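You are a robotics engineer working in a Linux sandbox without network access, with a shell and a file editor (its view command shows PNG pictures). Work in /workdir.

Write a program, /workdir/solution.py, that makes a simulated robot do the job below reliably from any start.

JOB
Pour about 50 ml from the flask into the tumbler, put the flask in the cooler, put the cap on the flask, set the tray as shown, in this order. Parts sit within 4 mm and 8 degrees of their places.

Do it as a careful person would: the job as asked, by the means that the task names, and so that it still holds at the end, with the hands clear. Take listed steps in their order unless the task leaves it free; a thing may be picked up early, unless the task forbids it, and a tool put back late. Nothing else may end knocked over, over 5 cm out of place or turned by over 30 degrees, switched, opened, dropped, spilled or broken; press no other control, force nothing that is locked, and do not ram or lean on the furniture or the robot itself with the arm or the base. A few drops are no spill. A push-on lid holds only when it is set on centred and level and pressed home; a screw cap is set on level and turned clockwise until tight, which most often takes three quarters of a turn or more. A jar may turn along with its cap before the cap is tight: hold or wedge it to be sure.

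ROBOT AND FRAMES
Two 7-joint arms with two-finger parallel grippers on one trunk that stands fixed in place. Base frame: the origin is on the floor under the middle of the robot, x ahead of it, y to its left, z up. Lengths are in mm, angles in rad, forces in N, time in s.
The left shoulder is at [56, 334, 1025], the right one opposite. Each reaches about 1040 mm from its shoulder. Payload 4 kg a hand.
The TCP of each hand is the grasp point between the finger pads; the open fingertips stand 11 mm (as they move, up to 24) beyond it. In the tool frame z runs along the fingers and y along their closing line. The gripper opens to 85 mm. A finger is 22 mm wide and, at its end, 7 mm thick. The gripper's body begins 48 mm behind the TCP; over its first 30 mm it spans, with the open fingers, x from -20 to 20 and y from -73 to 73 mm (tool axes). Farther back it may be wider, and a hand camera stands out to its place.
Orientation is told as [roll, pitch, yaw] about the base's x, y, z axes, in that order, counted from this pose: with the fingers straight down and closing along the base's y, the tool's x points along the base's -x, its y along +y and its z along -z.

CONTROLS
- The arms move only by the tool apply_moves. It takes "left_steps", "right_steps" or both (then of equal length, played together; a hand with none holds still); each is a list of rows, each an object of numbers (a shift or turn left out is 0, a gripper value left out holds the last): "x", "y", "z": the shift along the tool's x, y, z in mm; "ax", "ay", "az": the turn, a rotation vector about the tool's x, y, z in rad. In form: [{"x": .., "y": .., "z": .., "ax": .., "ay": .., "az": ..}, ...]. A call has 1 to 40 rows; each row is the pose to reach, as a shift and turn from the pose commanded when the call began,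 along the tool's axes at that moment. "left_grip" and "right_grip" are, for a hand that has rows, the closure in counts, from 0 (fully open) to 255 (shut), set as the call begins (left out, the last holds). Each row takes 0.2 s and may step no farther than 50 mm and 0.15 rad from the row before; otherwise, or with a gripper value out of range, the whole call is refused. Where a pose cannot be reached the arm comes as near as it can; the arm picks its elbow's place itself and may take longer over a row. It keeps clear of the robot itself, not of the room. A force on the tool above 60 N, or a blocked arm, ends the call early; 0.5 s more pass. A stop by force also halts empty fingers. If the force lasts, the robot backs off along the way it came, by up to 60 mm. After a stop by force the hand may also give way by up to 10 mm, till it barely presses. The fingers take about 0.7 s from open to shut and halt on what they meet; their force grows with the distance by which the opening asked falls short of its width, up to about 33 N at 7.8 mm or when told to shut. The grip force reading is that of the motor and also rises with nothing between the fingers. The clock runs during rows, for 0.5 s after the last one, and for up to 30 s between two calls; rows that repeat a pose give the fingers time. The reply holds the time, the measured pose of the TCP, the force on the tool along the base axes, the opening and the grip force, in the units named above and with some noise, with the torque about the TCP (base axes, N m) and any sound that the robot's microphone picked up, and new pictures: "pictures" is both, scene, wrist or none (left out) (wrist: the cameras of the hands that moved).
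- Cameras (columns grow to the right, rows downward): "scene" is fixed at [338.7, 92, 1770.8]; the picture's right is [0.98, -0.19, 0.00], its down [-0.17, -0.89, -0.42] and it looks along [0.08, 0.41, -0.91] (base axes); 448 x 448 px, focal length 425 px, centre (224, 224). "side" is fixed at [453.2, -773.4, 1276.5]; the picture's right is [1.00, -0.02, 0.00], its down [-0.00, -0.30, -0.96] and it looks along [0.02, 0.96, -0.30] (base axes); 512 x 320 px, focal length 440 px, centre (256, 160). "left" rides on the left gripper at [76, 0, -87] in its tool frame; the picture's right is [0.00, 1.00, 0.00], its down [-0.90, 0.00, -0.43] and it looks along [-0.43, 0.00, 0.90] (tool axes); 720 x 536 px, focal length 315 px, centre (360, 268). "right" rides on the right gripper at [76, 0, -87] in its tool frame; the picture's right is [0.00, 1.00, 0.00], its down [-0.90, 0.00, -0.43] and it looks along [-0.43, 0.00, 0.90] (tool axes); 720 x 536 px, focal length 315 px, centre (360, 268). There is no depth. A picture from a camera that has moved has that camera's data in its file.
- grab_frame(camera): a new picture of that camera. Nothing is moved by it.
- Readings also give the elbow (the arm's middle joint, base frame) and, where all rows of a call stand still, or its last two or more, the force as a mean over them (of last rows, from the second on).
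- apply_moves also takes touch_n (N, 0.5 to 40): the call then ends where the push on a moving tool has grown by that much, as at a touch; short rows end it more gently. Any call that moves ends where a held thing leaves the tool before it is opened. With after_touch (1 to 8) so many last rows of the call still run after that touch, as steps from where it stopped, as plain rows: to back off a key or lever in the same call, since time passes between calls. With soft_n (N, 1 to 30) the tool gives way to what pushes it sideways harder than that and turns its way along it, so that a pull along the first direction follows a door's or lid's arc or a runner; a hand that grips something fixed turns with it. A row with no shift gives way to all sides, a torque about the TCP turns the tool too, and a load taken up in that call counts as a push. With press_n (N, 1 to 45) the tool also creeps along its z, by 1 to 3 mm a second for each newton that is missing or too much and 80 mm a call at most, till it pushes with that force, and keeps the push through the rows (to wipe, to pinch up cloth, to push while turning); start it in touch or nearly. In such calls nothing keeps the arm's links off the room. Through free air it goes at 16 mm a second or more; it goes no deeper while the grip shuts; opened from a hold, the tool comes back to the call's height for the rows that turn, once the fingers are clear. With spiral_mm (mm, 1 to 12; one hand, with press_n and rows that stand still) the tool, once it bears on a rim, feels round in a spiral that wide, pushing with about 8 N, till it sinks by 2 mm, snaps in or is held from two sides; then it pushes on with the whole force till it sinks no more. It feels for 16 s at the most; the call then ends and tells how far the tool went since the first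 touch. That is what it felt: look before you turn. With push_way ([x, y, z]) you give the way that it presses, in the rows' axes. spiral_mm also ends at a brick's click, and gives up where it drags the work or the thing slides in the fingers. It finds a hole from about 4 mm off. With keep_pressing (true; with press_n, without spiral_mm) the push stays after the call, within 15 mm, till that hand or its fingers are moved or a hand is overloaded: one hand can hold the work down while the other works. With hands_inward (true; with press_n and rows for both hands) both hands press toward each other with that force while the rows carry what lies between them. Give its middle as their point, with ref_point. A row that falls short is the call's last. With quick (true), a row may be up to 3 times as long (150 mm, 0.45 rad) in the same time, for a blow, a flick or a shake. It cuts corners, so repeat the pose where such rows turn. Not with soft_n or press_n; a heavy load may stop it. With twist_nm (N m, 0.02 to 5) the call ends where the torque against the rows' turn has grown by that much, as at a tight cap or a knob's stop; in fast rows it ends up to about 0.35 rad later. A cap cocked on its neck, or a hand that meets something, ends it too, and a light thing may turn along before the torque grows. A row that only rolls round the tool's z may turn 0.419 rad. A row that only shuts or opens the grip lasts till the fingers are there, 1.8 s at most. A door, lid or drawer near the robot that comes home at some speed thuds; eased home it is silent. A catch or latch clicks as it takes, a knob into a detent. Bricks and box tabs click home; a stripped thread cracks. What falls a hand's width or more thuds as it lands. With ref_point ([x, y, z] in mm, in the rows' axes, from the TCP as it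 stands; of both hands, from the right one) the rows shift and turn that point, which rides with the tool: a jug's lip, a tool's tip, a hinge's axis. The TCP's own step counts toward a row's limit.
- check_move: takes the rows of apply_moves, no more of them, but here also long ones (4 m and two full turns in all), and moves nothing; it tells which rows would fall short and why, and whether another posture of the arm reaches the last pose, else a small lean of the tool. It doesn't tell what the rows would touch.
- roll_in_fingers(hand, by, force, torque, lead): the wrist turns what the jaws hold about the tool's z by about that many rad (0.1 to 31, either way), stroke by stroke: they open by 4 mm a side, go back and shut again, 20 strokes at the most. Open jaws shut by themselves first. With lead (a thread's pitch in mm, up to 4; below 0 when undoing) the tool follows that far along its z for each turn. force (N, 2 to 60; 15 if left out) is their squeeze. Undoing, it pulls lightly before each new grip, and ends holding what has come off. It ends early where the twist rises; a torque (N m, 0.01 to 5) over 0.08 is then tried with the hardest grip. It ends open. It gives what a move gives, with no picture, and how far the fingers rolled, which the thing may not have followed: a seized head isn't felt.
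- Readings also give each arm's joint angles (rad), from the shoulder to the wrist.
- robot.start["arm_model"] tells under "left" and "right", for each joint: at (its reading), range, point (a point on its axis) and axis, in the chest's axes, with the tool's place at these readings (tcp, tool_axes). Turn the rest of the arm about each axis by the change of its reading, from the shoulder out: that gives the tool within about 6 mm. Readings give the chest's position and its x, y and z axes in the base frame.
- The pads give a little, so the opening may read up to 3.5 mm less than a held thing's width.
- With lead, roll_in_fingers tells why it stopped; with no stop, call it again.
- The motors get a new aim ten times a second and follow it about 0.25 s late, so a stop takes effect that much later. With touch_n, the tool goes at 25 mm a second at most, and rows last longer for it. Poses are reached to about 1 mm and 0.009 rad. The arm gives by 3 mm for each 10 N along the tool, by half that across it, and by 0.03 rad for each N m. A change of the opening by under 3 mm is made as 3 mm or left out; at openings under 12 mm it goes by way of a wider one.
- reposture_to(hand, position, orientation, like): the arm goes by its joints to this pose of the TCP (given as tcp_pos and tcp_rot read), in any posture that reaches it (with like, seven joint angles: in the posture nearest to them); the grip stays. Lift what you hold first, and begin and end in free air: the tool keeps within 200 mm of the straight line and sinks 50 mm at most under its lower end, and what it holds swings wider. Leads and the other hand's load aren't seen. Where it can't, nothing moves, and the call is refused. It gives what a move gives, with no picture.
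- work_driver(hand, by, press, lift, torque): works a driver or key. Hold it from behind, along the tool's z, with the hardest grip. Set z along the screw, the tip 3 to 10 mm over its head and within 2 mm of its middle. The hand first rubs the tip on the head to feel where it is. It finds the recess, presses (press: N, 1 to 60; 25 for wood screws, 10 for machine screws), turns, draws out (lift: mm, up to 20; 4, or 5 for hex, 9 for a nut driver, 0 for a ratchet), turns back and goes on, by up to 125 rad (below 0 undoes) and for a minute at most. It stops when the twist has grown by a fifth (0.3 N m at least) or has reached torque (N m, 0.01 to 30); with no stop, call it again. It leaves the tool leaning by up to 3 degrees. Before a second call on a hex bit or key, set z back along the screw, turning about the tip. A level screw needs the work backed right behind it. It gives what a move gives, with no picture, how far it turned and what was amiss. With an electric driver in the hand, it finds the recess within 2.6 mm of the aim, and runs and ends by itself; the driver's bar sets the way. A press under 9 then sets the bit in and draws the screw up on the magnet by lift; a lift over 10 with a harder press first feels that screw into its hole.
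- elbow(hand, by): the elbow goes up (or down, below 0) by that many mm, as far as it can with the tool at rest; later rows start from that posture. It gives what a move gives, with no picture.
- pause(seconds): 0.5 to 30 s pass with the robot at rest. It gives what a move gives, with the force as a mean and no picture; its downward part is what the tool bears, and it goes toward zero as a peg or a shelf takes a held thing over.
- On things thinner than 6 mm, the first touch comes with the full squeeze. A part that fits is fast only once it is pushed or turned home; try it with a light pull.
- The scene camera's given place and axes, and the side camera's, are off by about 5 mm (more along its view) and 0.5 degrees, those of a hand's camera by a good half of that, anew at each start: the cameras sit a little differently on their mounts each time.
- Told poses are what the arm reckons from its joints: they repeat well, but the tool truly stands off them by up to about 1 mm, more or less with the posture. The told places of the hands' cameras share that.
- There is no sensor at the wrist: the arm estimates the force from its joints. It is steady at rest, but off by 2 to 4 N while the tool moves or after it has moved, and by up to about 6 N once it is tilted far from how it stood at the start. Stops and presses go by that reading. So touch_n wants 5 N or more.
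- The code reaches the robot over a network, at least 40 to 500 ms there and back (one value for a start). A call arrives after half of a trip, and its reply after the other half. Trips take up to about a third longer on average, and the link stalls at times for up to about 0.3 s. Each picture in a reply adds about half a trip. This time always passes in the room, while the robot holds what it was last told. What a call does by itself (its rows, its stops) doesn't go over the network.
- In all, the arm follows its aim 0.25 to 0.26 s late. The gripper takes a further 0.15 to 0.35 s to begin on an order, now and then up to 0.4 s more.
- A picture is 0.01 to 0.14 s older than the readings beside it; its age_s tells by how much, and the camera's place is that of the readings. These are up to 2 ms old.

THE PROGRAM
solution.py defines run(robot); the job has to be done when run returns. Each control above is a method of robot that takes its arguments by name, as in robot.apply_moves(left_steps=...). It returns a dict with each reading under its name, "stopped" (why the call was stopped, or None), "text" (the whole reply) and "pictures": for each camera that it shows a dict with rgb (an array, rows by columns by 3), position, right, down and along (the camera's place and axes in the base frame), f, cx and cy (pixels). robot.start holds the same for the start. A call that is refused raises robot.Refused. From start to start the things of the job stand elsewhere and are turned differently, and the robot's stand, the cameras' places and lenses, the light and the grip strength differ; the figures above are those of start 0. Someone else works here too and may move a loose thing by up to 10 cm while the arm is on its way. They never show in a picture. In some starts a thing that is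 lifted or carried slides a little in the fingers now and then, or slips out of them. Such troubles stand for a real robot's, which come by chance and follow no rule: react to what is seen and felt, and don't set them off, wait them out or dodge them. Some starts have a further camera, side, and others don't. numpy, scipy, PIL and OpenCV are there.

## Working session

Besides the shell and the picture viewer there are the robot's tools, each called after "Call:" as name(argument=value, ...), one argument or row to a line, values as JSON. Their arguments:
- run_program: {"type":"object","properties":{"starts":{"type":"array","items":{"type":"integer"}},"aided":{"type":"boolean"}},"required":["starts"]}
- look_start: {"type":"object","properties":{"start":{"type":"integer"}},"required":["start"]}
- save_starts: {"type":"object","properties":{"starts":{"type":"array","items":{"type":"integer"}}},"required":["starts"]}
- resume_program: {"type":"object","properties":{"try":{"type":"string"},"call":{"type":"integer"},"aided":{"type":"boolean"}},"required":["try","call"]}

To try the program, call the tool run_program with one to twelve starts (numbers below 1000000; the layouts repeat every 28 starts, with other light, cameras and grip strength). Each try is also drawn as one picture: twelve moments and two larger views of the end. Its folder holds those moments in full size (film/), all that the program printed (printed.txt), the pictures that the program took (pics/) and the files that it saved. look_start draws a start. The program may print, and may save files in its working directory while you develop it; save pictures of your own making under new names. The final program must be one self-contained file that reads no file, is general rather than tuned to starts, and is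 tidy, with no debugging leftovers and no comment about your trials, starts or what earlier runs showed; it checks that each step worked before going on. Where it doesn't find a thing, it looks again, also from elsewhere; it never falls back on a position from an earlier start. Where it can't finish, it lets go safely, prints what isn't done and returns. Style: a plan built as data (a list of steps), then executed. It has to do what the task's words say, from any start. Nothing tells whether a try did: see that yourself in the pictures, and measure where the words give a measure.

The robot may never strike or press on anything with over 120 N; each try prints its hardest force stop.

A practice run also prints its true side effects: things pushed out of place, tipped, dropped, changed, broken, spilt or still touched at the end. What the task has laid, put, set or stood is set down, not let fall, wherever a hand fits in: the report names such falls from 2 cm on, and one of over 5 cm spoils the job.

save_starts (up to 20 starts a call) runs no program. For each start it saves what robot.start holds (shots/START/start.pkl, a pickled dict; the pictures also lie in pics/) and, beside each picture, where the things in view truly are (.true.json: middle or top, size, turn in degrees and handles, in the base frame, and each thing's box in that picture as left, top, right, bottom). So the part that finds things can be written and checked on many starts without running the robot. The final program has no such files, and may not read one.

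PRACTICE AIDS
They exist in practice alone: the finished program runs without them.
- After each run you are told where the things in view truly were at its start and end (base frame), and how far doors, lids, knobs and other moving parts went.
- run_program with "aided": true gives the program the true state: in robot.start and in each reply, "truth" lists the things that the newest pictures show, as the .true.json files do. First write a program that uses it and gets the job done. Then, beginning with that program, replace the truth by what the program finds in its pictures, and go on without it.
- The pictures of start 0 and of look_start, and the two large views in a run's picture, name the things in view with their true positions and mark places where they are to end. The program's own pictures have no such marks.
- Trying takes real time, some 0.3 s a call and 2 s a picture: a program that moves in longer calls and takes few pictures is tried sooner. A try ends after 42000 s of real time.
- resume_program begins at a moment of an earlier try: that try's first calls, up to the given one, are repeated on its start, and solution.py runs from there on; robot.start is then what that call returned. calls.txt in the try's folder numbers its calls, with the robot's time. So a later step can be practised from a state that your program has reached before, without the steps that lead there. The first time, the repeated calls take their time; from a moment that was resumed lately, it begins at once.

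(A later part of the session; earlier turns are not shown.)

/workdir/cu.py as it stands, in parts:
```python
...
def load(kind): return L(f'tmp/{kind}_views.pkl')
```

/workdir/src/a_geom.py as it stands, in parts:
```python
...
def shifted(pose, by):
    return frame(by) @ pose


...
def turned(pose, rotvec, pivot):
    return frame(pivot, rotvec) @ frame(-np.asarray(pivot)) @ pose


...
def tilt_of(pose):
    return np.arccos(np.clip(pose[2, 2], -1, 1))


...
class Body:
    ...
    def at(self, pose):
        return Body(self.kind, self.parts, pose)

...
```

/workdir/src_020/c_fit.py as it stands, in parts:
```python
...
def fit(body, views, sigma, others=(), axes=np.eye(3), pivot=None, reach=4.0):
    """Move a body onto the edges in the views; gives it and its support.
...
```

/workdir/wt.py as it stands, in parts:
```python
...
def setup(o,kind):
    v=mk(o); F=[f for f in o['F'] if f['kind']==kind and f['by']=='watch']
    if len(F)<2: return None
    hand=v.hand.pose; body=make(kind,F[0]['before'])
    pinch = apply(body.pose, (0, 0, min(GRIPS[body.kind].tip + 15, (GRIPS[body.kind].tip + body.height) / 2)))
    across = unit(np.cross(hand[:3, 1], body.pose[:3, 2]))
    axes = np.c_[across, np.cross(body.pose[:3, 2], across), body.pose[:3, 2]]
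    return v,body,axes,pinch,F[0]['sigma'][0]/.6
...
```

```bash
cd /workdir; cat src/e_motion.py src/h_pour.py
```

```text
# ---------------------------------------------------------------- moving the arms

UPPER_ARM, FOREARM = 421.0, 314.0
NEAREST, FARTHEST, STEEPEST = 285.0, 712.0, 0.22
CAMERA = np.array([76.0, 0.0, -87.0])
GAZE = np.array([-0.24, 0.0, 0.97])
LEVELS = (0, 60, 100, 130, 160, 200, 240, 290, 340, 400)
SLANTS = [UP] + [np.array([np.cos(a) * run, np.sin(a) * run, 1]) for run in (0.2, 0.6) for a in np.arange(8) * np.pi / 4]
WIDE = 10


class Trouble(Exception):
    """A step cannot go on as it was planned."""


class NoWay(Trouble):
    """A move was ruled out before it began; the step may be planned another way."""


def hand_pose(pos, heading, lean, roll=0.0):
    """Camera side toward `heading`, fingers leaning that way by `lean` and sideways by `roll`."""
    return frame(pos, Rotation.from_euler("ZYX", [heading, -lean, np.pi + roll]).as_matrix())


def heading_of(pose):
    return np.arctan2(pose[1, 0] + pose[0, 1], pose[0, 0] - pose[1, 1])


def reach_band(height):
    """Least and greatest level distance of the wrist from the shoulder; the upper arm never stands upright."""
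    over_elbow = height - UPPER_ARM * np.cos(STEEPEST)
    past_elbow, near, far = np.sqrt(np.maximum(
        np.square([FOREARM, NEAREST, FARTHEST]) - np.square([over_elbow, height, height]), 0))
    return max(UPPER_ARM * np.sin(STEEPEST) + past_elbow, near), far


def blend(a, b, t, turn=None):
    """The pose part way from a to b, turning about the vertical by `turn` in all."""
    turn = wrap(heading_of(b) - heading_of(a)) if turn is None else turn
    rest = rotvec_of(a.T @ frame(rot=-UP * turn) @ b)
    rot = frame(rot=UP * turn * t) @ frame(rot=a[:3, :3]) @ frame(rot=rest * t)
    return frame(a[:3, 3] + (b[:3, 3] - a[:3, 3]) * t, rot[:3, :3])


def stride(a, b, step, swing):
    """How many rows it takes from a to b."""
    return max(gap(a, b) / step, np.linalg.norm(rotvec_of(a.T @ b)) / swing)


def paced(poses, step, swing, ease=0):
    """Evenly timed poses along a chain of poses, easing in and out over `ease` rows."""
    lengths = np.r_[0, np.cumsum([stride(a, b, step, swing) + 1e-6 for a, b in zip(poses, poses[1:])])]
    for count in itertools.count(max(1, int(np.ceil(lengths[-1])))):
        speed = np.minimum(1, np.minimum(np.arange(1, count + 1), np.arange(count, 0, -1)) / (ease + 1))
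        if speed.sum() >= lengths[-1]:
            break
    out = []
    for s in np.cumsum(speed) / speed.sum() * lengths[-1]:
        i = min(np.searchsorted(lengths, s) - 1, len(poses) - 2)
        out.append(blend(poses[i], poses[i + 1], (s - lengths[i]) / (lengths[i + 1] - lengths[i])))
    return out


def clearance(poses, points, bodies, cap=15.0, table=True):
    """The least distance, up to cap, of points carried through the poses from the bodies and the table."""
    cloud = np.vstack([apply(pose, points) for pose in poses])
    least = min(cap, cloud[:, 2].min() - TABLE) if table else cap
    for body in bodies:
        least = min(least, body.distance(cloud, cap).min())
    return least


def crowding(poses, points, bodies):
    """A cost for each part of the bodies that the points come near; infinite if they all but touch."""
    cloud = np.vstack([apply(pose, points) for pose in poses])
    cost = 0.0
    for body in bodies:
        local = unapply(body.pose, cloud)
        for part in body.parts:
            near = local[((local - part.middle) ** 2).sum(1) < (part.reach + 12) ** 2]
            least = part.distance(near).min(initial=12)
            if least < 1:
                return np.inf
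            cost += 1.5 * (1 - least / 12) ** 2
    return cost


class Arm:
    """One arm: what it can reach, and its moves, grip and camera."""

    def __init__(self, robot, state, name):
        self.robot, self.state, self.name = robot, state, name
        self.model = model = {key: np.array(value, float) for key, value in robot.start["arm_model"][name].items()}
        self.shoulder = model["point"][1] + robot.start["chest position"]
        self.length = np.linalg.norm(model["tcp"] - model["point"][5])
        self.home_joints = np.r_[0.5 * np.sign(self.shoulder[1] * model["axis"][0, 2]), 0.33, 0, 1.2, 0, 1.61, 0]
        self.home = self.pose_at(self.home_joints)
        self.aim = self.pose
        self.camera = Camera()
        self.held = self.taken = self.pickup = self.doubt = None
        self.shunned = []

    @property
    def pose(self):
        return tool_pose(self.state, self.name)

    @property
    def opening(self):
        return self.state[self.name + "_grip_width"]

    @property
    def joints(self):
        return np.array(self.state[self.name + "_joint angles"])

    @property
    def flipped(self):
        return self.joints[5] < 0 or abs(self.joints[4]) > 2.4

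    @property
    def wound(self):
        """Whether the joints have left the posture that the reckoning of reach counts on."""
        return self.flipped or self.joints[1] < 0 or abs(self.joints[2]) > 1.6

    def pose_at(self, joints):
        pose = frame(self.model["tcp"], self.model["tool_axes"].T)
        for point, axis, change in reversed(list(zip(self.model["point"], self.model["axis"], joints - self.model["at"]))):
            pose = turned(pose, axis * change, point)
        return shifted(pose, self.shoulder - self.model["point"][1])

    def wrist(self, pose):
        return pose[:3, 3] - self.length * pose[:3, 2] - self.shoulder

    def bearing(self, pose):
        wrist = self.wrist(pose)
        return np.arctan2(wrist[1], wrist[0])

    def elbow(self, pose):
        """The elbow's highest place for a pose, from the shoulder."""
        wrist = self.wrist(pose)
        d = np.linalg.norm(wrist)
        cosine = np.clip((UPPER_ARM ** 2 + d ** 2 - FOREARM ** 2) / (2 * UPPER_ARM * d), -1, 1)
        return UPPER_ARM * (wrist / d * cosine + unit(UP - wrist * wrist[2] / d ** 2) * np.sqrt(1 - cosine ** 2))

    def twist(self, pose):
        """The heading counted from the arm's own direction: about what the wrist joints have to turn."""
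        return wrap(heading_of(pose) - self.bearing(pose))

    def strain(self, pose):
        """0 for a pose well within reach, 1 near a limit, 3 in the small reserve beyond it, and else infinite."""
        wrist = self.wrist(pose)
        flat = np.linalg.norm(wrist[:2])
        low, high = reach_band(wrist[2])
        if not low - 8 <= flat <= high + 8 or any(stride(pose, other, 15, 0.3) < 1 for other in self.shunned):
            return np.inf
        bend = np.arccos(np.clip(unit(wrist - self.elbow(pose)) @ pose[:3, 2], -1, 1))
        twist, bearing = abs(self.twist(pose)), abs(self.bearing(pose))
        excess = max(bend - 2.0, twist - 2.85, bearing - 2.3)
        if excess > 0 or not low <= flat <= high:
            return 3.0 if excess < 0.04 else np.inf
        return max(0, 1 - (high - flat) / 60, 0.6 - (flat - low) / 80, (bend - 1.55) / 0.4, 0.7 - 1.5 * bend,
                   (twist - 1.3) / 1.1, (bearing - 1.6) / 0.6)

    def within_reach(self, pose):
        """The pose, moved level toward or away from the shoulder as far as the reach asks."""
        wrist = self.wrist(pose)
        flat = np.linalg.norm(wrist[:2])
        low, high = reach_band(wrist[2])
        return shifted(pose, [*(wrist[:2] / flat * (np.clip(flat, low + 1, high - 1) - flat)), 0])

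    def bulk(self, opening=None, held=None):
        points = hand_skin(round(self.opening if opening is None else opening))
        return points if held is None else np.vstack([points, apply(held.pose, held.skin())])

    def shaft(self, pose, height, points, bodies, berth):
        """A clear chain of poses from this one up to that height, upright if it can be and else slanted; or None."""
        rise = max(0.0, height - pose[2, 3])
        need = min(berth, clearance([pose], points, bodies) - 1)
        for slant in SLANTS if rise > 0.5 and berth < WIDE else SLANTS[:1]:
            bend = shifted(pose, slant * min(rise, 80))
            chain = [pose] + [self.within_reach(way) for way in paced([pose, bend, raised(bend, rise - min(rise, 80))], 12, 1)]
            if all(clearance(chain[::every], points, bodies) >= need for every in (5, 1)):
                return chain
        return None

    def routes(self, goal, points, bodies, via):
        """Yield the lowest clear ways to the goal, straight or bent toward `via`; those with a wide berth come first.

        A way is a list of legs (up, across, down), each a chain of poses.
        """
        start = self.aim
        natural = self.bearing(goal) - self.bearing(start) + self.twist(goal) - self.twist(start)
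        turns = [natural] + [natural - np.sign(natural) * 2 * np.pi] * int(self.wound)
        need = (20 if self.held else 12) if stride(start, goal, 10, 0.1) > 1 else clearance([start, goal], points, bodies) - 1
        for turn, berth, detour in itertools.product(turns, (WIDE, 3), (0.0, 1.0)):
            for level in LEVELS:
                up, down = (self.shaft(pose, max(TABLE + level, goal[2, 3]), points, bodies, berth) for pose in (start, goal))
                if up is None or down is None:
                    continue
                count = int(max(abs(turn) / 0.25, stride(up[-1], down[-1], 30, 0.25), 6 * detour)) + 1
                across = [blend(up[-1], down[-1], t, turn) for t in np.linspace(0, 1, count + 1)]
                pull = detour * np.array([*(via - across[count // 2][:3, 3])[:2], 0])
                across = [shifted(pose, pull * np.sin(np.pi * i / count)) for i, pose in enumerate(across)]
                across = across[:1] + [self.within_reach(pose) for pose in paced(across, 12, 0.08)]
                if all(clearance(across[::every], points, bodies, need + 1) >= need for every in (5, 1)):
                    yield [leg[1:] for leg in (up, across, down[::-1]) if stride(leg[0], leg[len(leg) // 2], 1, 0.01) > 0.5]
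                    break

    def call(self, control, **arguments):
        try:
            reply = getattr(self.robot, control)(**arguments)
        except self.robot.Refused as refusal:
            raise Trouble(f"{control} was refused: {refusal}") from refusal
        self.state.update({key: value for key, value in reply.items() if key in self.state})
        self.state["sounds"] += str(reply.get("heard") or "")
        return reply

    def rows(self, poses):
        back = inverse(self.aim)
        return [dict(zip(("x", "y", "z", "ax", "ay", "az"), map(float, (*step[:3, 3], *rotvec_of(step)))))
                for step in (back @ pose for pose in poses)]

    def can_follow(self, poses):
        """Ask the robot whether the arm gets through the poses."""
        reply = self.call("check_move", **{self.name + "_steps": self.rows(poses[::-(len(poses) // 40 + 1)][::-1])})
        return "short" not in reply["text"]

    def play(self, poses, opening=None, **options):
        """One call through the given poses. Rows count from the commanded pose, so that is kept track of."""
        if opening is not None:
            options[self.name + "_grip"] = int(np.clip(round((85.7 - opening) / 0.337), 0, 255))
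        reply = self.call("apply_moves", **{self.name + "_steps": self.rows(poses)}, **options)
        plain = not reply["stopped"] and "press_n" not in options and stride(poses[-1], self.pose, 4, 0.02) < 1
        self.aim = blend(poses[-1], self.pose, min(0.8, 0.2 + gap(self.aim, poses[-1]) / 300) if plain else 1.0)
        return reply

    def follow(self, legs, step=45.0, swing=0.13, ease=1, **options):
        """Go through chains of poses, all but halting at the end of each; gives the last reply."""
        poses = [self.aim]
        for leg in legs:
            poses += paced([poses[-1], *leg], step, swing, ease) + leg[-1:]
        poses = poses[1:] or poses
        while True:
            count = sum(1 for _ in itertools.takewhile(
                lambda pose: np.linalg.norm(rotvec_of(self.aim.T @ pose)) < 2.9, poses[:40]))
            reply = self.play(poses[:count], **options)
            if reply["stopped"] or count == len(poses) or stride(self.aim, poses[count], 50, 0.15) > 1:
                return reply
            poses = poses[count:]

    def move(self, goal, step=20.0, **options):
        """Go straight to the goal; tells whether nothing stopped the hand."""
        return not self.follow([[goal]], step, 0.06, **options)["stopped"]

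    def rise(self, height, step=20.0):
        self.move(raised(self.aim, height), step)

    def grip(self, opening):
        self.play([self.aim], opening)

    def way_home(self, step):
        """Postures that lead home, that far apart; a flipped wrist is made straight and spun back on the way."""
        stops = [self.joints, self.home_joints]
        if self.flipped:
            straight = np.r_[self.home_joints[0], 0.1, 0, 2.0, self.joints[4], 0, self.joints[6]]
            stops[1:1] = straight, straight * (1, 1, 1, 1, 0, 0, 0)
        counts = [int(np.abs((b - a) * (1, 1.5, 1, 1, 0.5, 1, 0.3)).max() / step) + 1 for a, b in zip(stops, stops[1:])]
        return np.vstack([np.linspace(a, b, count + 1)[1:] for a, b, count in zip(stops, stops[1:], counts)])

    def go_home(self):
        for joints in self.way_home(0.9):
            pose = self.pose_at(joints)
            rot = Rotation.from_matrix(pose[:3, :3] @ np.diag([-1.0, 1.0, -1.0])).as_euler("xyz")
            self.call("reposture_to", hand=self.name, position=pose[:3, 3].tolist(), orientation=rot.tolist(),
                      like=joints.tolist())
            self.aim = self.pose

    def lift_elbow(self):
        sunk = self.shoulder[2] + self.elbow(self.pose)[2] - self.state[self.name + "_elbow"][2]
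        if sunk > 30:
            self.call("elbow", hand=self.name, by=float(min(sunk, 400)))
            self.aim = blend(self.aim, self.pose, 0.5)

    def view(self):
        picture = self.call("grab_frame", camera=self.name)["pictures"][self.name]
        return View(picture, self.camera, Body("hand", hand_parts(round(self.opening, 1)), self.pose))

    def vantages(self, spot, distance, heading=None, slant=0.2):
        """(cost, pose) for pictures of a spot from about that far, with the camera about that way round."""
        own = np.arctan2(*(spot - self.shoulder)[1::-1])
        out = []
        for turn, lean in itertools.product(np.arange(-6, 7) * 0.3, (0.0, 0.25, 0.5, 0.75, 1.0)):
            pose = hand_pose((0, 0, 0), own + turn, lean)
            pose = shifted(pose, spot - apply(pose, CAMERA + GAZE * distance))
            near = self.within_reach(pose)
            off = 0.1 * abs(turn) if heading is None else abs(wrap(own + turn - heading))
            awry = (0.4 + slant) * abs(lean - slant)
            out.append((gap(pose, near) / distance * 5 + self.strain(near) + 0.7 * off + awry, near))
        return out


# ---------------------------------------------------------------- pouring

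LIP = np.array([12.5, 0.0, 138.0])
RIM = 68.0
FLASK_INSIDE = [Prism(3, 90, 7.5, half=(16, 16)), Prism(90, 116, 25, 12.5), Prism(116, 138, 12.5)]
TUMBLER_INSIDE = Prism(8, RIM, 21.35, 25.07)
LOOKING = 0.25
AWKWARD = 1.6
TILTS = (LOOKING, 0.55, 0.9, 1.1, 1.3, 1.5, 1.68)


@functools.cache
def flask_cells():
    """Points that fill the flask, one for each 8 cubic millimetres."""
    grid = np.mgrid[-23.5:24:1, -23:24:2, 4:138:4].reshape(3, -1).T
    return grid[np.min([part.distance(grid) for part in FLASK_INSIDE], axis=0) <= 0]


def brimming_tilt(ml):
    """The tilt at which that much juice reaches the flask's lip."""
    tilts = np.linspace(1.8, 0.9, 46)
    kept = [((LIP - flask_cells()) @ (-np.sin(tilt), 0, np.cos(tilt)) > 0).sum() * 0.008 for tilt in tilts]
    return np.interp(ml, kept, tilts)


def head_for(ml):
    """How many ml must stand above the lip for that many to run over it, as over a weir, in one dip."""
    return 7.8 + (ml + np.sqrt(ml ** 2 + 110 * ml)) / 2


def juice_in(tumbler, view):
    """The ml in the tumbler, from the height at which the edge of the juice shows through its mouth."""
    levels = np.arange(TUMBLER_INSIDE.z0, 54, 0.25)
    dark = np.clip((view.camera.grey - view.tones) @ (1, -1, 0), 0, 1.1).astype(np.float32)
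    contrast = []
    for level in levels:
        rings = apply(tumbler.pose, [TUMBLER_INSIDE.ring(level, inset) for inset in (1.2, 0.5, -0.5, -1.2)])
        edge = rings.mean(0)
        mouth = edge + (view.eye - edge) * (RIM - level) / (view.eye[2] - edge[:, 2:])
        seen = np.linalg.norm((mouth - tumbler.pos)[:, :2], axis=1) < 23
        change = (0.5, 0.5, -0.5, -0.5) @ view.sample(dark, view.project(rings))
        contrast.append(change[seen].sum() / (seen.sum() + 4))
    level = levels[np.argmax(contrast)]
    area = np.pi * TUMBLER_INSIDE.radius((level + levels[0]) / 2) ** 2
    return area * (level - levels[0]) / 1000 if max(contrast) > 0.2 else 0.0


def pouring_pose(held, tumbler, heading, floor, tilt):
    """The hand's pose that tilts the flask toward the tumbler.

    Near upright the flask is high and well back, where the camera looks into the tumbler. Then its lip
    comes over the tumbler, as low as it can while its foot stays `floor` above the table.
    """
    floor = np.interp(tilt, (LOOKING, 1.1), (85, floor))
    height = max(RIM + 9, floor + LIP[2] * np.cos(tilt) + (25 - LIP[0]) * np.sin(tilt))
    back = np.interp(tilt, (LOOKING, 0.9), (95, 5))
    lip = upright(*tumbler.pos, heading) @ frame((-back, 0, height), (0, tilt, 0))
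    return lip @ frame(-LIP) @ inverse(held.pose)


class Job(Handler):
    """The handling, and the pouring."""

    def plan_pouring(self, arm, held, spot, *without):
        """The cost of the best way to pour into the tumbler at that pose, and the hand's poses at TILTS."""
        tumbler = make("tumbler", spot)
        options = [[pouring_pose(held, tumbler, heading, floor, tilt) for tilt in TILTS]
                   for heading in np.arange(24) * np.pi / 12 for floor in (22, 45)]
        return self.cheapest(arm, options, arm.bulk(50, held), self.obstacles(self.nearest("tumbler"), *without) + [tumbler],
                             tumbler.pos[None] + UP * RIM)

    def take_flask(self, step):
        """Pick up the flask; before that, stand the tumbler elsewhere if there is no good way to pour where it is."""
        def later_cost(flask, arm, held, most=np.inf):
            pouring = self.plan_pouring(arm, held, self.nearest("tumbler").pose, flask)[0]
            return self.plan_seating(arm, held, step.then, flask)[0] + pouring if pouring < most else np.inf

        flask, tumbler = self.nearest("flask"), self.nearest("tumbler")
        if not self.plan_grasp(flask, functools.partial(later_cost, flask, most=AWKWARD)):
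            arm = self.arm_for(flask.pos)
            _, width, poses = next(grasps(flask))
            held = gripped(flask, poses[0], width)
            _, spot = min([(0.0, tumbler.pose), *self.free_spots(tumbler)],
                          key=lambda option: option[0] + self.plan_pouring(arm, held, option[1], flask)[0])
            if spot is not tumbler.pose:
                self.set_aside("tumbler", spot)
        self.juice = self.gauge_flask()
        return self.take("flask", later_cost)

    def gauge_flask(self):
        """Measure from two sides how high the juice stands in the flask; gives its ml."""
        for _ in range(3):
            flask = self.nearest("flask")
            arm = self.arm_for(flask.pos)
            own = np.arctan2(*(flask.pos - arm.shoulder)[1::-1])
            views = [self.look(flask.pos + UP * 60, 250, own + turn, [arm], 1.0) for turn in (0.9, -0.9)]
            juice, backing = max((fit(make("juice", raised(flask.pose, self.level + more)), views, (5, 5, 8, 0, 0, 0.08),
                                      self.things(flask), reach=10.0) for more in (0, -16, 16)), key=second)
            if backing > 0.35:
                self.level = juice.pos[2] - TABLE
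                self.loose[self.loose.index(flask)] = filled_flask(raised(juice.pose, -self.level), self.level)
                return 2.16 * (self.level - FLASK_INSIDE[0].z0)
            self.find_again(flask)
        raise Trouble("the juice in the flask is not to be seen")

    def aim_flask(self, arm):
        """Bring the flask to where the tumbler is seen; gives the hand's pose for each tilt, and the ml in the tumbler."""
        for _ in range(4):
            tumbler = self.nearest("tumbler")
            planned, poses = tumbler.pose, self.plan_pouring(arm, arm.held, tumbler.pose)[1]
            if poses is None:
                raise Trouble("there is no room to pour")
            self.go(arm, poses[0], then=poses[1:])
            view = self.watch(arm)
            if not self.confirm(tumbler, [view], 8.0, 0.45):
                break
            if gap(planned, tumbler.pose) < 5:
                floor = round(apply(poses[3] @ arm.held.pose, (25, 0, 0))[2] - TABLE)
                heading = heading_of(poses[0] @ arm.held.pose @ frame(rot=(np.pi, 0, 0)))
                return functools.partial(pouring_pose, arm.held, tumbler, heading, floor), juice_in(tumbler, view)
        raise Trouble("the tumbler is not seen where it was")

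    def dip(self, arm, pose_at, brimming, steepest):
        """Tilt the flask past the brim, hold it for two seconds, and raise it briskly."""
        ready = min(1.3, brimming - 0.1)
        reply = arm.follow([[pose_at(tilt) for tilt in np.linspace(LOOKING, ready, 14)[1:]]], 15.0, 0.06)
        if not reply["stopped"] and stride(arm.pose, pose_at(ready), 4, 0.03) < 1:
            tilts = [*np.linspace(ready, steepest, 11)[1:], *[steepest] * 10, *np.linspace(steepest, 1.0, 10)[1:]]
            arm.play([pose_at(tilt) for tilt in tilts])
            ready = 1.0
        self.check_hold(arm)
        arm.follow([[pose_at(tilt) for tilt in np.linspace(ready, LOOKING, 10)[1:]]], 15.0, 0.06)

    def pour(self, step):
        """Pour in dips, the first a little short of what is wanted, and measure the tumbler after each."""
        arm = self.holder() or self.take_flask(step)
        pose_at, poured = self.aim_flask(arm)
        for _ in range(5):
            if poured > 0.93 * step.ml:
                break
            kept = self.juice - head_for(step.ml - poured if poured else 0.85 * step.ml)
            self.dip(arm, pose_at, brimming_tilt(self.juice), brimming_tilt(kept))
            before, (pose_at, poured) = poured, self.aim_flask(arm)
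            gone = max(0.0, poured - before)
            self.juice = min(self.juice + 20, kept + head_for(gone)) - gone
        if poured < 0.86 * step.ml:
            raise Trouble(f"only {poured:.0f} ml have gone in")
        print(f"The tumbler holds about {poured:.0f} ml.")
```

```bash
cd /workdir; for f in ed.py wt.py ins.py cu.py cupv.py coll.py t_perch.py t_run.py t_dbg.py t_say.py; do echo "## $f"; cat $f; done
```

```text
## ed.py
def sub(f,a,b,n=1):
    f='/workdir/src/'+f if '/' not in f and f[1]=='_' and f[0] in 'abcdefghiz' else f
    s=open(f).read(); assert s.count(a)>=1,(f,a); open(f,'w').write(s.replace(a,b,n))
def between(f,a,b,new):
    f='/workdir/src/'+f
    s=open(f).read(); i=s.index(a); j=s.index(b,i) if b else len(s); open(f,'w').write(s[:i]+new+s[j:])
## wt.py
from cu import *
import multiprocessing as mp
cv2.setNumThreads(1)
def setup(o,kind):
    v=mk(o); F=[f for f in o['F'] if f['kind']==kind and f['by']=='watch']
    if len(F)<2: return None
    hand=v.hand.pose; body=make(kind,F[0]['before'])
    pinch = apply(body.pose, (0, 0, min(GRIPS[body.kind].tip + 15, (GRIPS[body.kind].tip + body.height) / 2)))
    across = unit(np.cross(hand[:3, 1], body.pose[:3, 2]))
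    axes = np.c_[across, np.cross(body.pose[:3, 2], across), body.pose[:3, 2]]
    return v,body,axes,pinch,F[0]['sigma'][0]/.6
def one(o):
    s=setup(o,KIND)
    if not s: return None
    v,body,axes,pinch,doubt=s
    if doubt>1 or tilt_of(body.pose)>.2: return None
    R=[fit(body,[v],np.array([0.6, 0.4, 0.3, 0.006, 0.012, 0.006]),(),axes,pinch,2.)]
    R+=[fit(body.at(shifted(body.pose,-axes[:,2]*d)),[v],(1.5, 0.5, 4, 0.012, 0.05, 0.012), (), axes, pinch, 9.0) for d in (0,10)]
    e=lambda x:np.r_[x.middle-o['t']['centre'],np.degrees(tilt_of(x.pose))-o['t']['tilt']]
    return [(s,e(b)) for b,s in R+[(body,0)]]
def job(i): return one(O[i])
def choose(r,mode):
    st,a,b,p=r
    sl=a if mode==0 or b[0]<a[0]+.04 else b
    return sl if sl[0]>max(.35,st[0]+.12) else st if st[0]>.3 else p
if __name__=='__main__':
  for KIND in sys.argv[1:]:
    O=[o for o in load(KIND) if o['k']=='held']
    R=mp.Pool(2).map(job,range(len(O))); I=[i for i,r in enumerate(R) if r]; R=[r for r in R if r]
    print(KIND,len(R),'backing',np.percentile([r[0][0] for r in R],[5,50,95]).round(2).tolist())
    for mode in (0,1):
        E=np.array([choose(r,mode)[1] for r in R]); print('  ',mode,'med',np.median(E,0),'p90',np.percentile(np.abs(E),90,axis=0),'max',np.abs(E).max(0),'bad',(np.linalg.norm(E[:,:3],axis=1)>3.2).sum())
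    n=0
    for i,r in zip(I,R):
        a,b=choose(r,0),choose(r,1)
        if max(np.linalg.norm(a[1][:3]),np.linalg.norm(b[1][:3]))>3.2 and n<7:
            n+=1; print('    ',O[i]['r'],O[i]['i'],' '.join('%.2f %s'%(s,e.round().astype(int).tolist()) for s,e in r[:3]).replace(', ',','),'tilt',O[i]['t']['tilt'])
## ins.py
from cu import *
import multiprocessing as mp
cv2.setNumThreads(1)
def job(i):
    o=O[i]; v=mk(o); F=[f for f in o['F'] if f['kind']==KIND and f['by']=='confirm']
    if not F: return None
    T=[f for f in o['F'] if f['kind']=='tray']; ch=T[-1]['after']@inverse(T[0]['before']) if T and T[-1]['s']>.5 else np.eye(4)
    f=F[0]; b=make(KIND,f['before']); others=[t for t in v.things if gap(t.pose,b.pose)>6 or t.kind!=KIND]
    for t in others:
        if t.kind=='tray' or t.pos[2]>746: t.pose=ch@t.pose
    tilt = {"stirrer": 0.02, "handle": 0.01}.get(KIND, 0)
    a,sa=fit(b,[v],(2.5,2.5,.4,tilt,tilt,0),others,reach=4.)
    c,sc=fit(a,[v],(2.5,2.5,1.5,.08,.08,0),others,pivot=a.middle,reach=6.)
    tray=[t for t in others if t.kind=='tray'][0]
    S=min([apply(tray.pose,(*p,0)) for p in SEATS.values()],key=lambda p:np.linalg.norm((p-b.pos)[:2])); S[2]=b.middle[2]
    return sa,sc,np.linalg.norm(a.middle-S),np.linalg.norm(c.middle-S),c.middle[2]-S[2],np.degrees(tilt_of(c.pose)),np.linalg.norm((o['t']['centre']-S)[:2]),o['t']['centre'][2]-S[2],o['t']['tilt']
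for KIND in sys.argv[1:]:
    O=[o for o in load(KIND) if o['k'] in('inspect','put')]
    R=mp.Pool(2).map(job,range(len(O))); P=[(o,r) for o,r in zip(O,R) if r]; A=np.array([r for o,r in P])
    good=A[:,8]<3
    print(KIND,len(A),'sa sc offA offC dz tilt | true off dz tilt'); print('  med',np.median(A[good],0).round(2).tolist()); print('  max',A[good].max(0).round(2).tolist(),'gain',(A[good,1]-A[good,0]).max().round(2)); print('  min',A[good].min(0).round(2).tolist())
    for o,r in P:
        if r[8]>=3 or r[5]>4: print('    ',o['r'],o['i'],np.round(r,2).tolist())
## cu.py
from lg import *
_D=Dbg.__new__(Dbg)
def mk(o):
    _D.views=[o['e']]; return _D.view(0)
def load(kind): return L(f'tmp/{kind}_views.pkl')
## cupv.py
from lg import *
TN={v:k for k,v in NAMES.items()}
def tviews(r,kind):
    D=Dbg(r); out=[]
    for i,e in enumerate(D.views):
        T=[t for t in D.log[e['n']]['truth'] or [] if t['name']==TN[kind]]
        if not T: continue
        by=e['by']
        if e['held'] and e['held'][0]==kind: out.append((i,'held',T[0]))
        elif any(f['kind']==kind and f['views']==[i] for f in D.fits): out.append((i,by[-2] if by[-1]=='view' else by[-1],T[0]))
    return D,out
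if __name__=='__main__':
    D,o=tviews(sys.argv[1],sys.argv[2])
    for i,k,t in o: print(i,k,t)
## coll.py
from cupv import *
out={k:[] for k in ('cup','tumbler','saucer','pot','lid','picks','cap','stirrer','handle','flask')}
for r in sorted(os.listdir('runs')):
    if r[:3]<'012' or not os.path.exists(f'runs/{r}/dbg.pkl'): continue
    D=Dbg(r)
    for i,e in enumerate(D.views):
        F=[f for f in D.fits if f['views']==[i]]
        for kind in out:
            T=[t for t in D.log[e['n']]['truth'] or [] if t['name']==TN[kind]]
            held=e['held'] and e['held'][0]==kind; FF=[f for f in F if f['kind']==kind]
            if not T or not (held or FF): continue
            ref=(e['hand']@e['held'][1])[:3,3] if held else FF[0]['before'][:3,3]
            t=min(T,key=lambda t:np.linalg.norm((np.array(t['centre'])-ref)*(1,1,.2)))
            by=e['by']; out[kind].append(dict(r=r,i=i,k='held' if held else by[-2] if by[-1]=='view' else by[-1],t=t,e=e,F=F,by=D.log[e['n']]['by']))
for k in out: pickle.dump(out[k],open(f'tmp/{k}_views.pkl','wb')); print(k,len(out[k]),end=', ')
## t_perch.py

_seat=Handler.seat; PERCHED=set(); PR=np.random.default_rng(5)
def seat(self,arm,step):
    if step.kind not in ('cap','saucer','cup','tumbler','pot','lid','picks') or not step.name or step.name in PERCHED: return _seat(self,arm,step)
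    PERCHED.add(step.name); heading=heading_of(self.plan_seating(arm,arm.held,step)[1][0])
    a=int(abs(arm.aim[0,3])*1000)%628/100; off=np.array([np.cos(a),np.sin(a),0])*(step.play+2.5)
    over=lambda h: raised(seating_pose(arm.held,shifted(self.place(step),off),heading),h)
    self.go(arm,over(step.approach),then=[over(0)]); self.watch(arm,True); arm.move(over(step.rim+4),3.)
    arm.move(over(-8),1.5,touch_n=5); print('perch',step.name,len(LOG),'%.1f'%self.standing_off(arm,step))
Handler.seat=seat
## t_run.py
_run=run
_init=Job.__init__
def __init__(self,robot): _init(self,robot); JOB[0]=self
Job.__init__=__init__
_co=carry_out
def carry_out(job,step):
    n=len(LOG); _co(job,step); OUT.append('%s %d'%(step.name[:9],len(LOG)-n)+(' %.1f'%np.linalg.norm((job.seated[step.name].pos-job.place(step)[:3,3])[:2]) if step.name in job.seated else ''))
OUT=[]
def run(robot):
    try: _run(robot)
    finally: save(); print(' | '.join(OUT))
## t_dbg.py

import pickle,sys,traceback,time
np.set_printoptions(precision=1,suppress=True,linewidth=200)
LOG=[]; VIEWS=[]; JOB=[None]
_call=Arm.call
def call(self,control,**a):
    r=_call(self,control,**a)
    extra={k:v for k,v in r.items() if not k.startswith(('left','right','chest')) and k not in('text','pictures','truth','time_s') and v}
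    tail=[l for l in r['text'].split('\n') if not l.startswith(('left','right','chest','time_s','truth'))]
    if control=='check_move': tail=[r['text']]
    LOG.append(dict(aim=self.aim.copy(),steps=a.get(self.name+'_steps'),n=len(LOG),arm=self.name,control=control,opt={k:v for k,v in a.items() if 'steps' not in k},rows=len(a.get(self.name+'_steps',())),t=r.get('time_s'),pose=self.pose,open=self.opening,force=self.state[self.name+'_wrist_force'],q=self.joints,extra=extra,tail=tail,truth=r.get('truth'),by=[f.name for f in traceback.extract_stack()[-6:-1]]))
    return r
Arm.call=call
_view=Arm.view
def view(self):
    v=_view(self); j=JOB[0]
    VIEWS.append(dict(n=len(LOG)-1,png=cv2.imencode('.png',v.rgb)[1],told=v.told.copy(),f=v.f,centre=v.centre,side=self.name,hand=v.hand.pose,open=self.opening,mount=self.camera.mount,grey=self.camera.grey,level=j.level,table=j.table and j.table.pose,
      things=[(b.kind,b.pose.copy()) for b in j.things()],held=self.held and (self.held.kind,self.held.pose.copy()),by=[f.name for f in traceback.extract_stack()[-4:-1]]))
    v.n=len(VIEWS)-1
    return v
Arm.view=view
_fit=fit; FITS=[]
def fit(body,views,sigma,*a,**k):
    b,s=_fit(body,views,sigma,*a,**k)
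    FITS.append(dict(kind=body.kind,views=[getattr(v,'n',-1) for v in views],before=body.pose.copy(),after=b.pose.copy(),s=s,sigma=sigma,by=traceback.extract_stack()[-2].name))
    return b,s
def save(): pickle.dump(dict(log=LOG,views=VIEWS,fits=FITS),open('dbg.pkl','wb'))

_tr=dict(ACTIONS)
def _loud(f):
    def g(job,step):
        try: return f(job,step)
        except Trouble: raise
        except Exception: traceback.print_exc(limit=-3,file=sys.stdout); raise
    return g
for _k in _tr: ACTIONS[_k]=_loud(_tr[_k])
## t_say.py

_ji=juice_in
def juice_in(t,v):
    m=_ji(t,v); OUT.append('ml%.0f'%m); return m
```

```bash
cd /workdir; python coll.py; echo; cat > wh.py <<'E'
from cu import *
import multiprocessing as mp
from wt import setup
cv2.setNumThreads(1)
def job(i):
    o=O[i]; s=setup(o,'handle')
    if not s: return None
    v,body,axes,pinch,doubt=s
    if tilt_of(body.pose)>.3: return None
    R=[fit(body,[v],doubt*np.array([0.6, 0.4, 0.3, 0.006, 0.012, 0.006]),(),axes,pinch,2.*doubt)]
    R+=[fit(body.at(shifted(body.pose,-axes[:,2]*d)),[v],(1.5, 0.5, 4, 0.012, 0.05, 0.012), (), axes, pinch, 9.0) for d in (0,10)]
    for sg in ((1,.5,1,.012,.02,.008),(1.5,.5,2.5,.012,.03,.01)):
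        R.append(max((fit(body.at(turned(body.pose,axes[:,0]*a,pinch)),[v],sg,(),axes,pinch,3. if sg[2]<2 else 4.) for a in np.arange(-7,8)*.03),key=second))
    e=lambda x:np.r_[x.middle-o['t']['centre'],np.degrees(tilt_of(x.pose))-o['t']['tilt']]
    return [(s,e(b)) for b,s in R+[(body,0)]]
O=[o for o in load('handle') if o['k']=='held']
R=mp.Pool(2).map(job,range(len(O))); pickle.dump([(o['r'],o['i'],o['t']['tilt'],r) for o,r in zip(O,R) if r],open('tmp/wh.pkl','wb'))
E
time python wh.py; cat > wh2.py <<'E'
import pickle,numpy as np
np.set_printoptions(precision=1,suppress=True,linewidth=200)
P=pickle.load(open('tmp/wh.pkl','rb')); print(len(P))
def ch(r,k,h):
    c=[(0.3,r[5][1]),(r[0][0],r[0][1]),(r[1][0]-.12,r[1][1]),(r[2][0]-.27,r[2][1])]+([(r[k][0]-h,r[k][1])] if k else [])
    return max(c,key=lambda x:x[0])[1]
for k,h in ((0,0),(3,0),(3,.04),(3,.08),(3,.12),(4,0),(4,.04),(4,.08),(4,.12)):
    E=np.array([ch(p[3],k,h) for p in P]); d=np.linalg.norm(E[:,:2],axis=1)
    print(k,h,'med',np.median(np.abs(E),0),'p90',np.percentile(np.abs(E),90,axis=0),'max',np.abs(E).max(0),'n>1.5',(d>1.5).sum(),'n>2.5',(d>2.5).sum())
for p in P:
    if p[2]>3 and p[0].startswith('021'): print(p[0],p[1],p[2],' '.join('%.2f %s'%(s,e.round().astype(int).tolist()) for s,e in p[3][:5]).replace(', ',','))
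E
python wh2.py
```

```text
cup 398, tumbler 593, saucer 951, pot 395, lid 440, picks 415, cap 762, stirrer 971, handle 408, flask 836, 
192
0 0 med [0.4 0.6 0.4 0.3] p90 [1.1 2.3 1.2 0.9] max [ 5.4 10.9  4.8  7.7] n>1.5 43 n>2.5 17
3 0 med [0.4 0.5 0.5 0.4] p90 [0.9 1.5 1.3 0.9] max [ 1.8 13.8  5.1  8.3] n>1.5 29 n>2.5 2
3 0.04 med [0.4 0.5 0.4 0.3] p90 [0.9 1.4 1.3 0.8] max [1.8 2.4 5.1 2.2] n>1.5 26 n>2.5 0
3 0.08 med [0.4 0.5 0.4 0.3] p90 [0.9 1.5 1.2 0.7] max [1.7 2.4 5.1 1.3] n>1.5 26 n>2.5 0
3 0.12 med [0.4 0.5 0.4 0.3] p90 [0.9 1.5 1.2 0.7] max [ 3.  10.2  5.1  7.2] n>1.5 28 n>2.5 1
4 0 med [0.5 0.5 0.6 0.4] p90 [1.1 1.7 2.3 1.2] max [2.7 7.  6.9 3.5] n>1.5 29 n>2.5 14
4 0.04 med [0.4 0.5 0.5 0.3] p90 [1.  1.5 1.5 0.8] max [2.7 7.  6.9 3.5] n>1.5 27 n>2.5 6
4 0.08 med [0.4 0.5 0.4 0.3] p90 [0.9 1.5 1.4 0.7] max [1.8 6.8 6.9 3.1] n>1.5 27 n>2.5 3
4 0.12 med [0.4 0.5 0.4 0.3] p90 [0.9 1.5 1.3 0.7] max [ 3.  10.2  6.9  7.2] n>1.5 28 n>2.5 1
021_start10 119 5 0.38 [0,6,0,-5] 0.42 [4,6,-2,-1] 0.44 [3,5,-3,-2] 0.60 [0,-1,0,0] 0.56 [0,-1,0,0]
021_start10 120 4 0.47 [2,5,0,-4] 0.46 [1,5,0,-4] 0.45 [3,5,-2,-3] 0.63 [1,-1,1,1] 0.60 [1,-1,0,0]
021_start10 121 4 0.45 [1,6,0,-4] 0.45 [1,6,0,-4] 0.46 [2,5,-3,-3] 0.61 [1,0,0,1] 0.61 [1,0,0,0]
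021_start10 122 4 0.40 [1,6,-1,-4] 0.45 [4,5,-3,-1] 0.46 [4,5,-2,-1] 0.58 [1,-1,0,1] 0.57 [1,-2,-3,1]
021_start10 123 5 0.45 [1,7,0,-5] 0.49 [0,6,-1,-4] 0.47 [2,6,-2,-4] 0.62 [0,0,0,1] 0.59 [0,0,0,1]
021_start10 134 6 0.50 [-2,5,5,-4] 0.49 [0,7,4,-5] 0.52 [0,7,3,-5] 0.67 [1,0,4,0] 0.69 [1,0,4,0]
021_start10 135 5 0.49 [-2,5,5,-5] 0.50 [-3,6,5,-4] 0.48 [-1,8,3,-3] 0.68 [0,0,5,0] 0.69 [0,0,4,0]
021_start10 136 5 0.49 [-2,5,4,-5] 0.52 [-2,5,6,-5] 0.50 [-1,7,2,-3] 0.68 [0,0,4,0] 0.71 [0,0,3,0]
021_start10 137 6 0.48 [0,7,4,-5] 0.40 [-3,7,7,-3] 0.39 [6,9,1,-2] 0.68 [0,0,5,-1] 0.63 [0,0,7,-1]
021_start10 138 5 0.42 [5,8,4,-2] 0.45 [-3,8,7,-2] 0.39 [5,8,1,-2] 0.69 [0,0,4,0] 0.68 [0,0,5,0]
021_start10 139 8 0.47 [-1,10,3,-5] 0.46 [0,9,5,-5] 0.40 [-1,9,-3,-5] 0.72 [0,0,4,0] 0.72 [0,0,5,0]
021_start10 140 8 0.51 [0,11,4,-5] 0.48 [0,10,6,-5] 0.39 [7,10,0,-7] 0.70 [1,0,5,0] 0.69 [1,0,6,0]
021_start10 141 9 0.57 [-3,10,3,-7] 0.54 [-3,10,6,-7] 0.39 [8,11,1,-4] 0.69 [0,0,5,-1] 0.68 [0,0,5,-1]
021_start10 142 9 0.53 [0,10,3,-8] 0.52 [-3,10,7,-7] 0.42 [7,11,-1,-4] 0.70 [0,0,5,-1] 0.71 [0,0,5,-1]
021_start10 143 9 0.41 [0,11,3,-7] 0.48 [0,12,4,-8] 0.44 [-4,12,0,-7] 0.70 [0,0,4,-1] 0.70 [0,0,4,-1]
021_start10 144 8 0.42 [0,10,3,-6] 0.48 [0,11,5,-7] 0.48 [0,12,1,-7] 0.69 [0,-1,4,0] 0.69 [0,-1,4,0]
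021_start10 145 9 0.37 [3,10,3,-6] 0.44 [-4,11,6,-8] 0.37 [-5,11,-4,-8] 0.64 [0,-1,4,0] 0.63 [0,-1,4,0]
real	3m19.742s
user	6m35.781s
sys	0m0.200s
```

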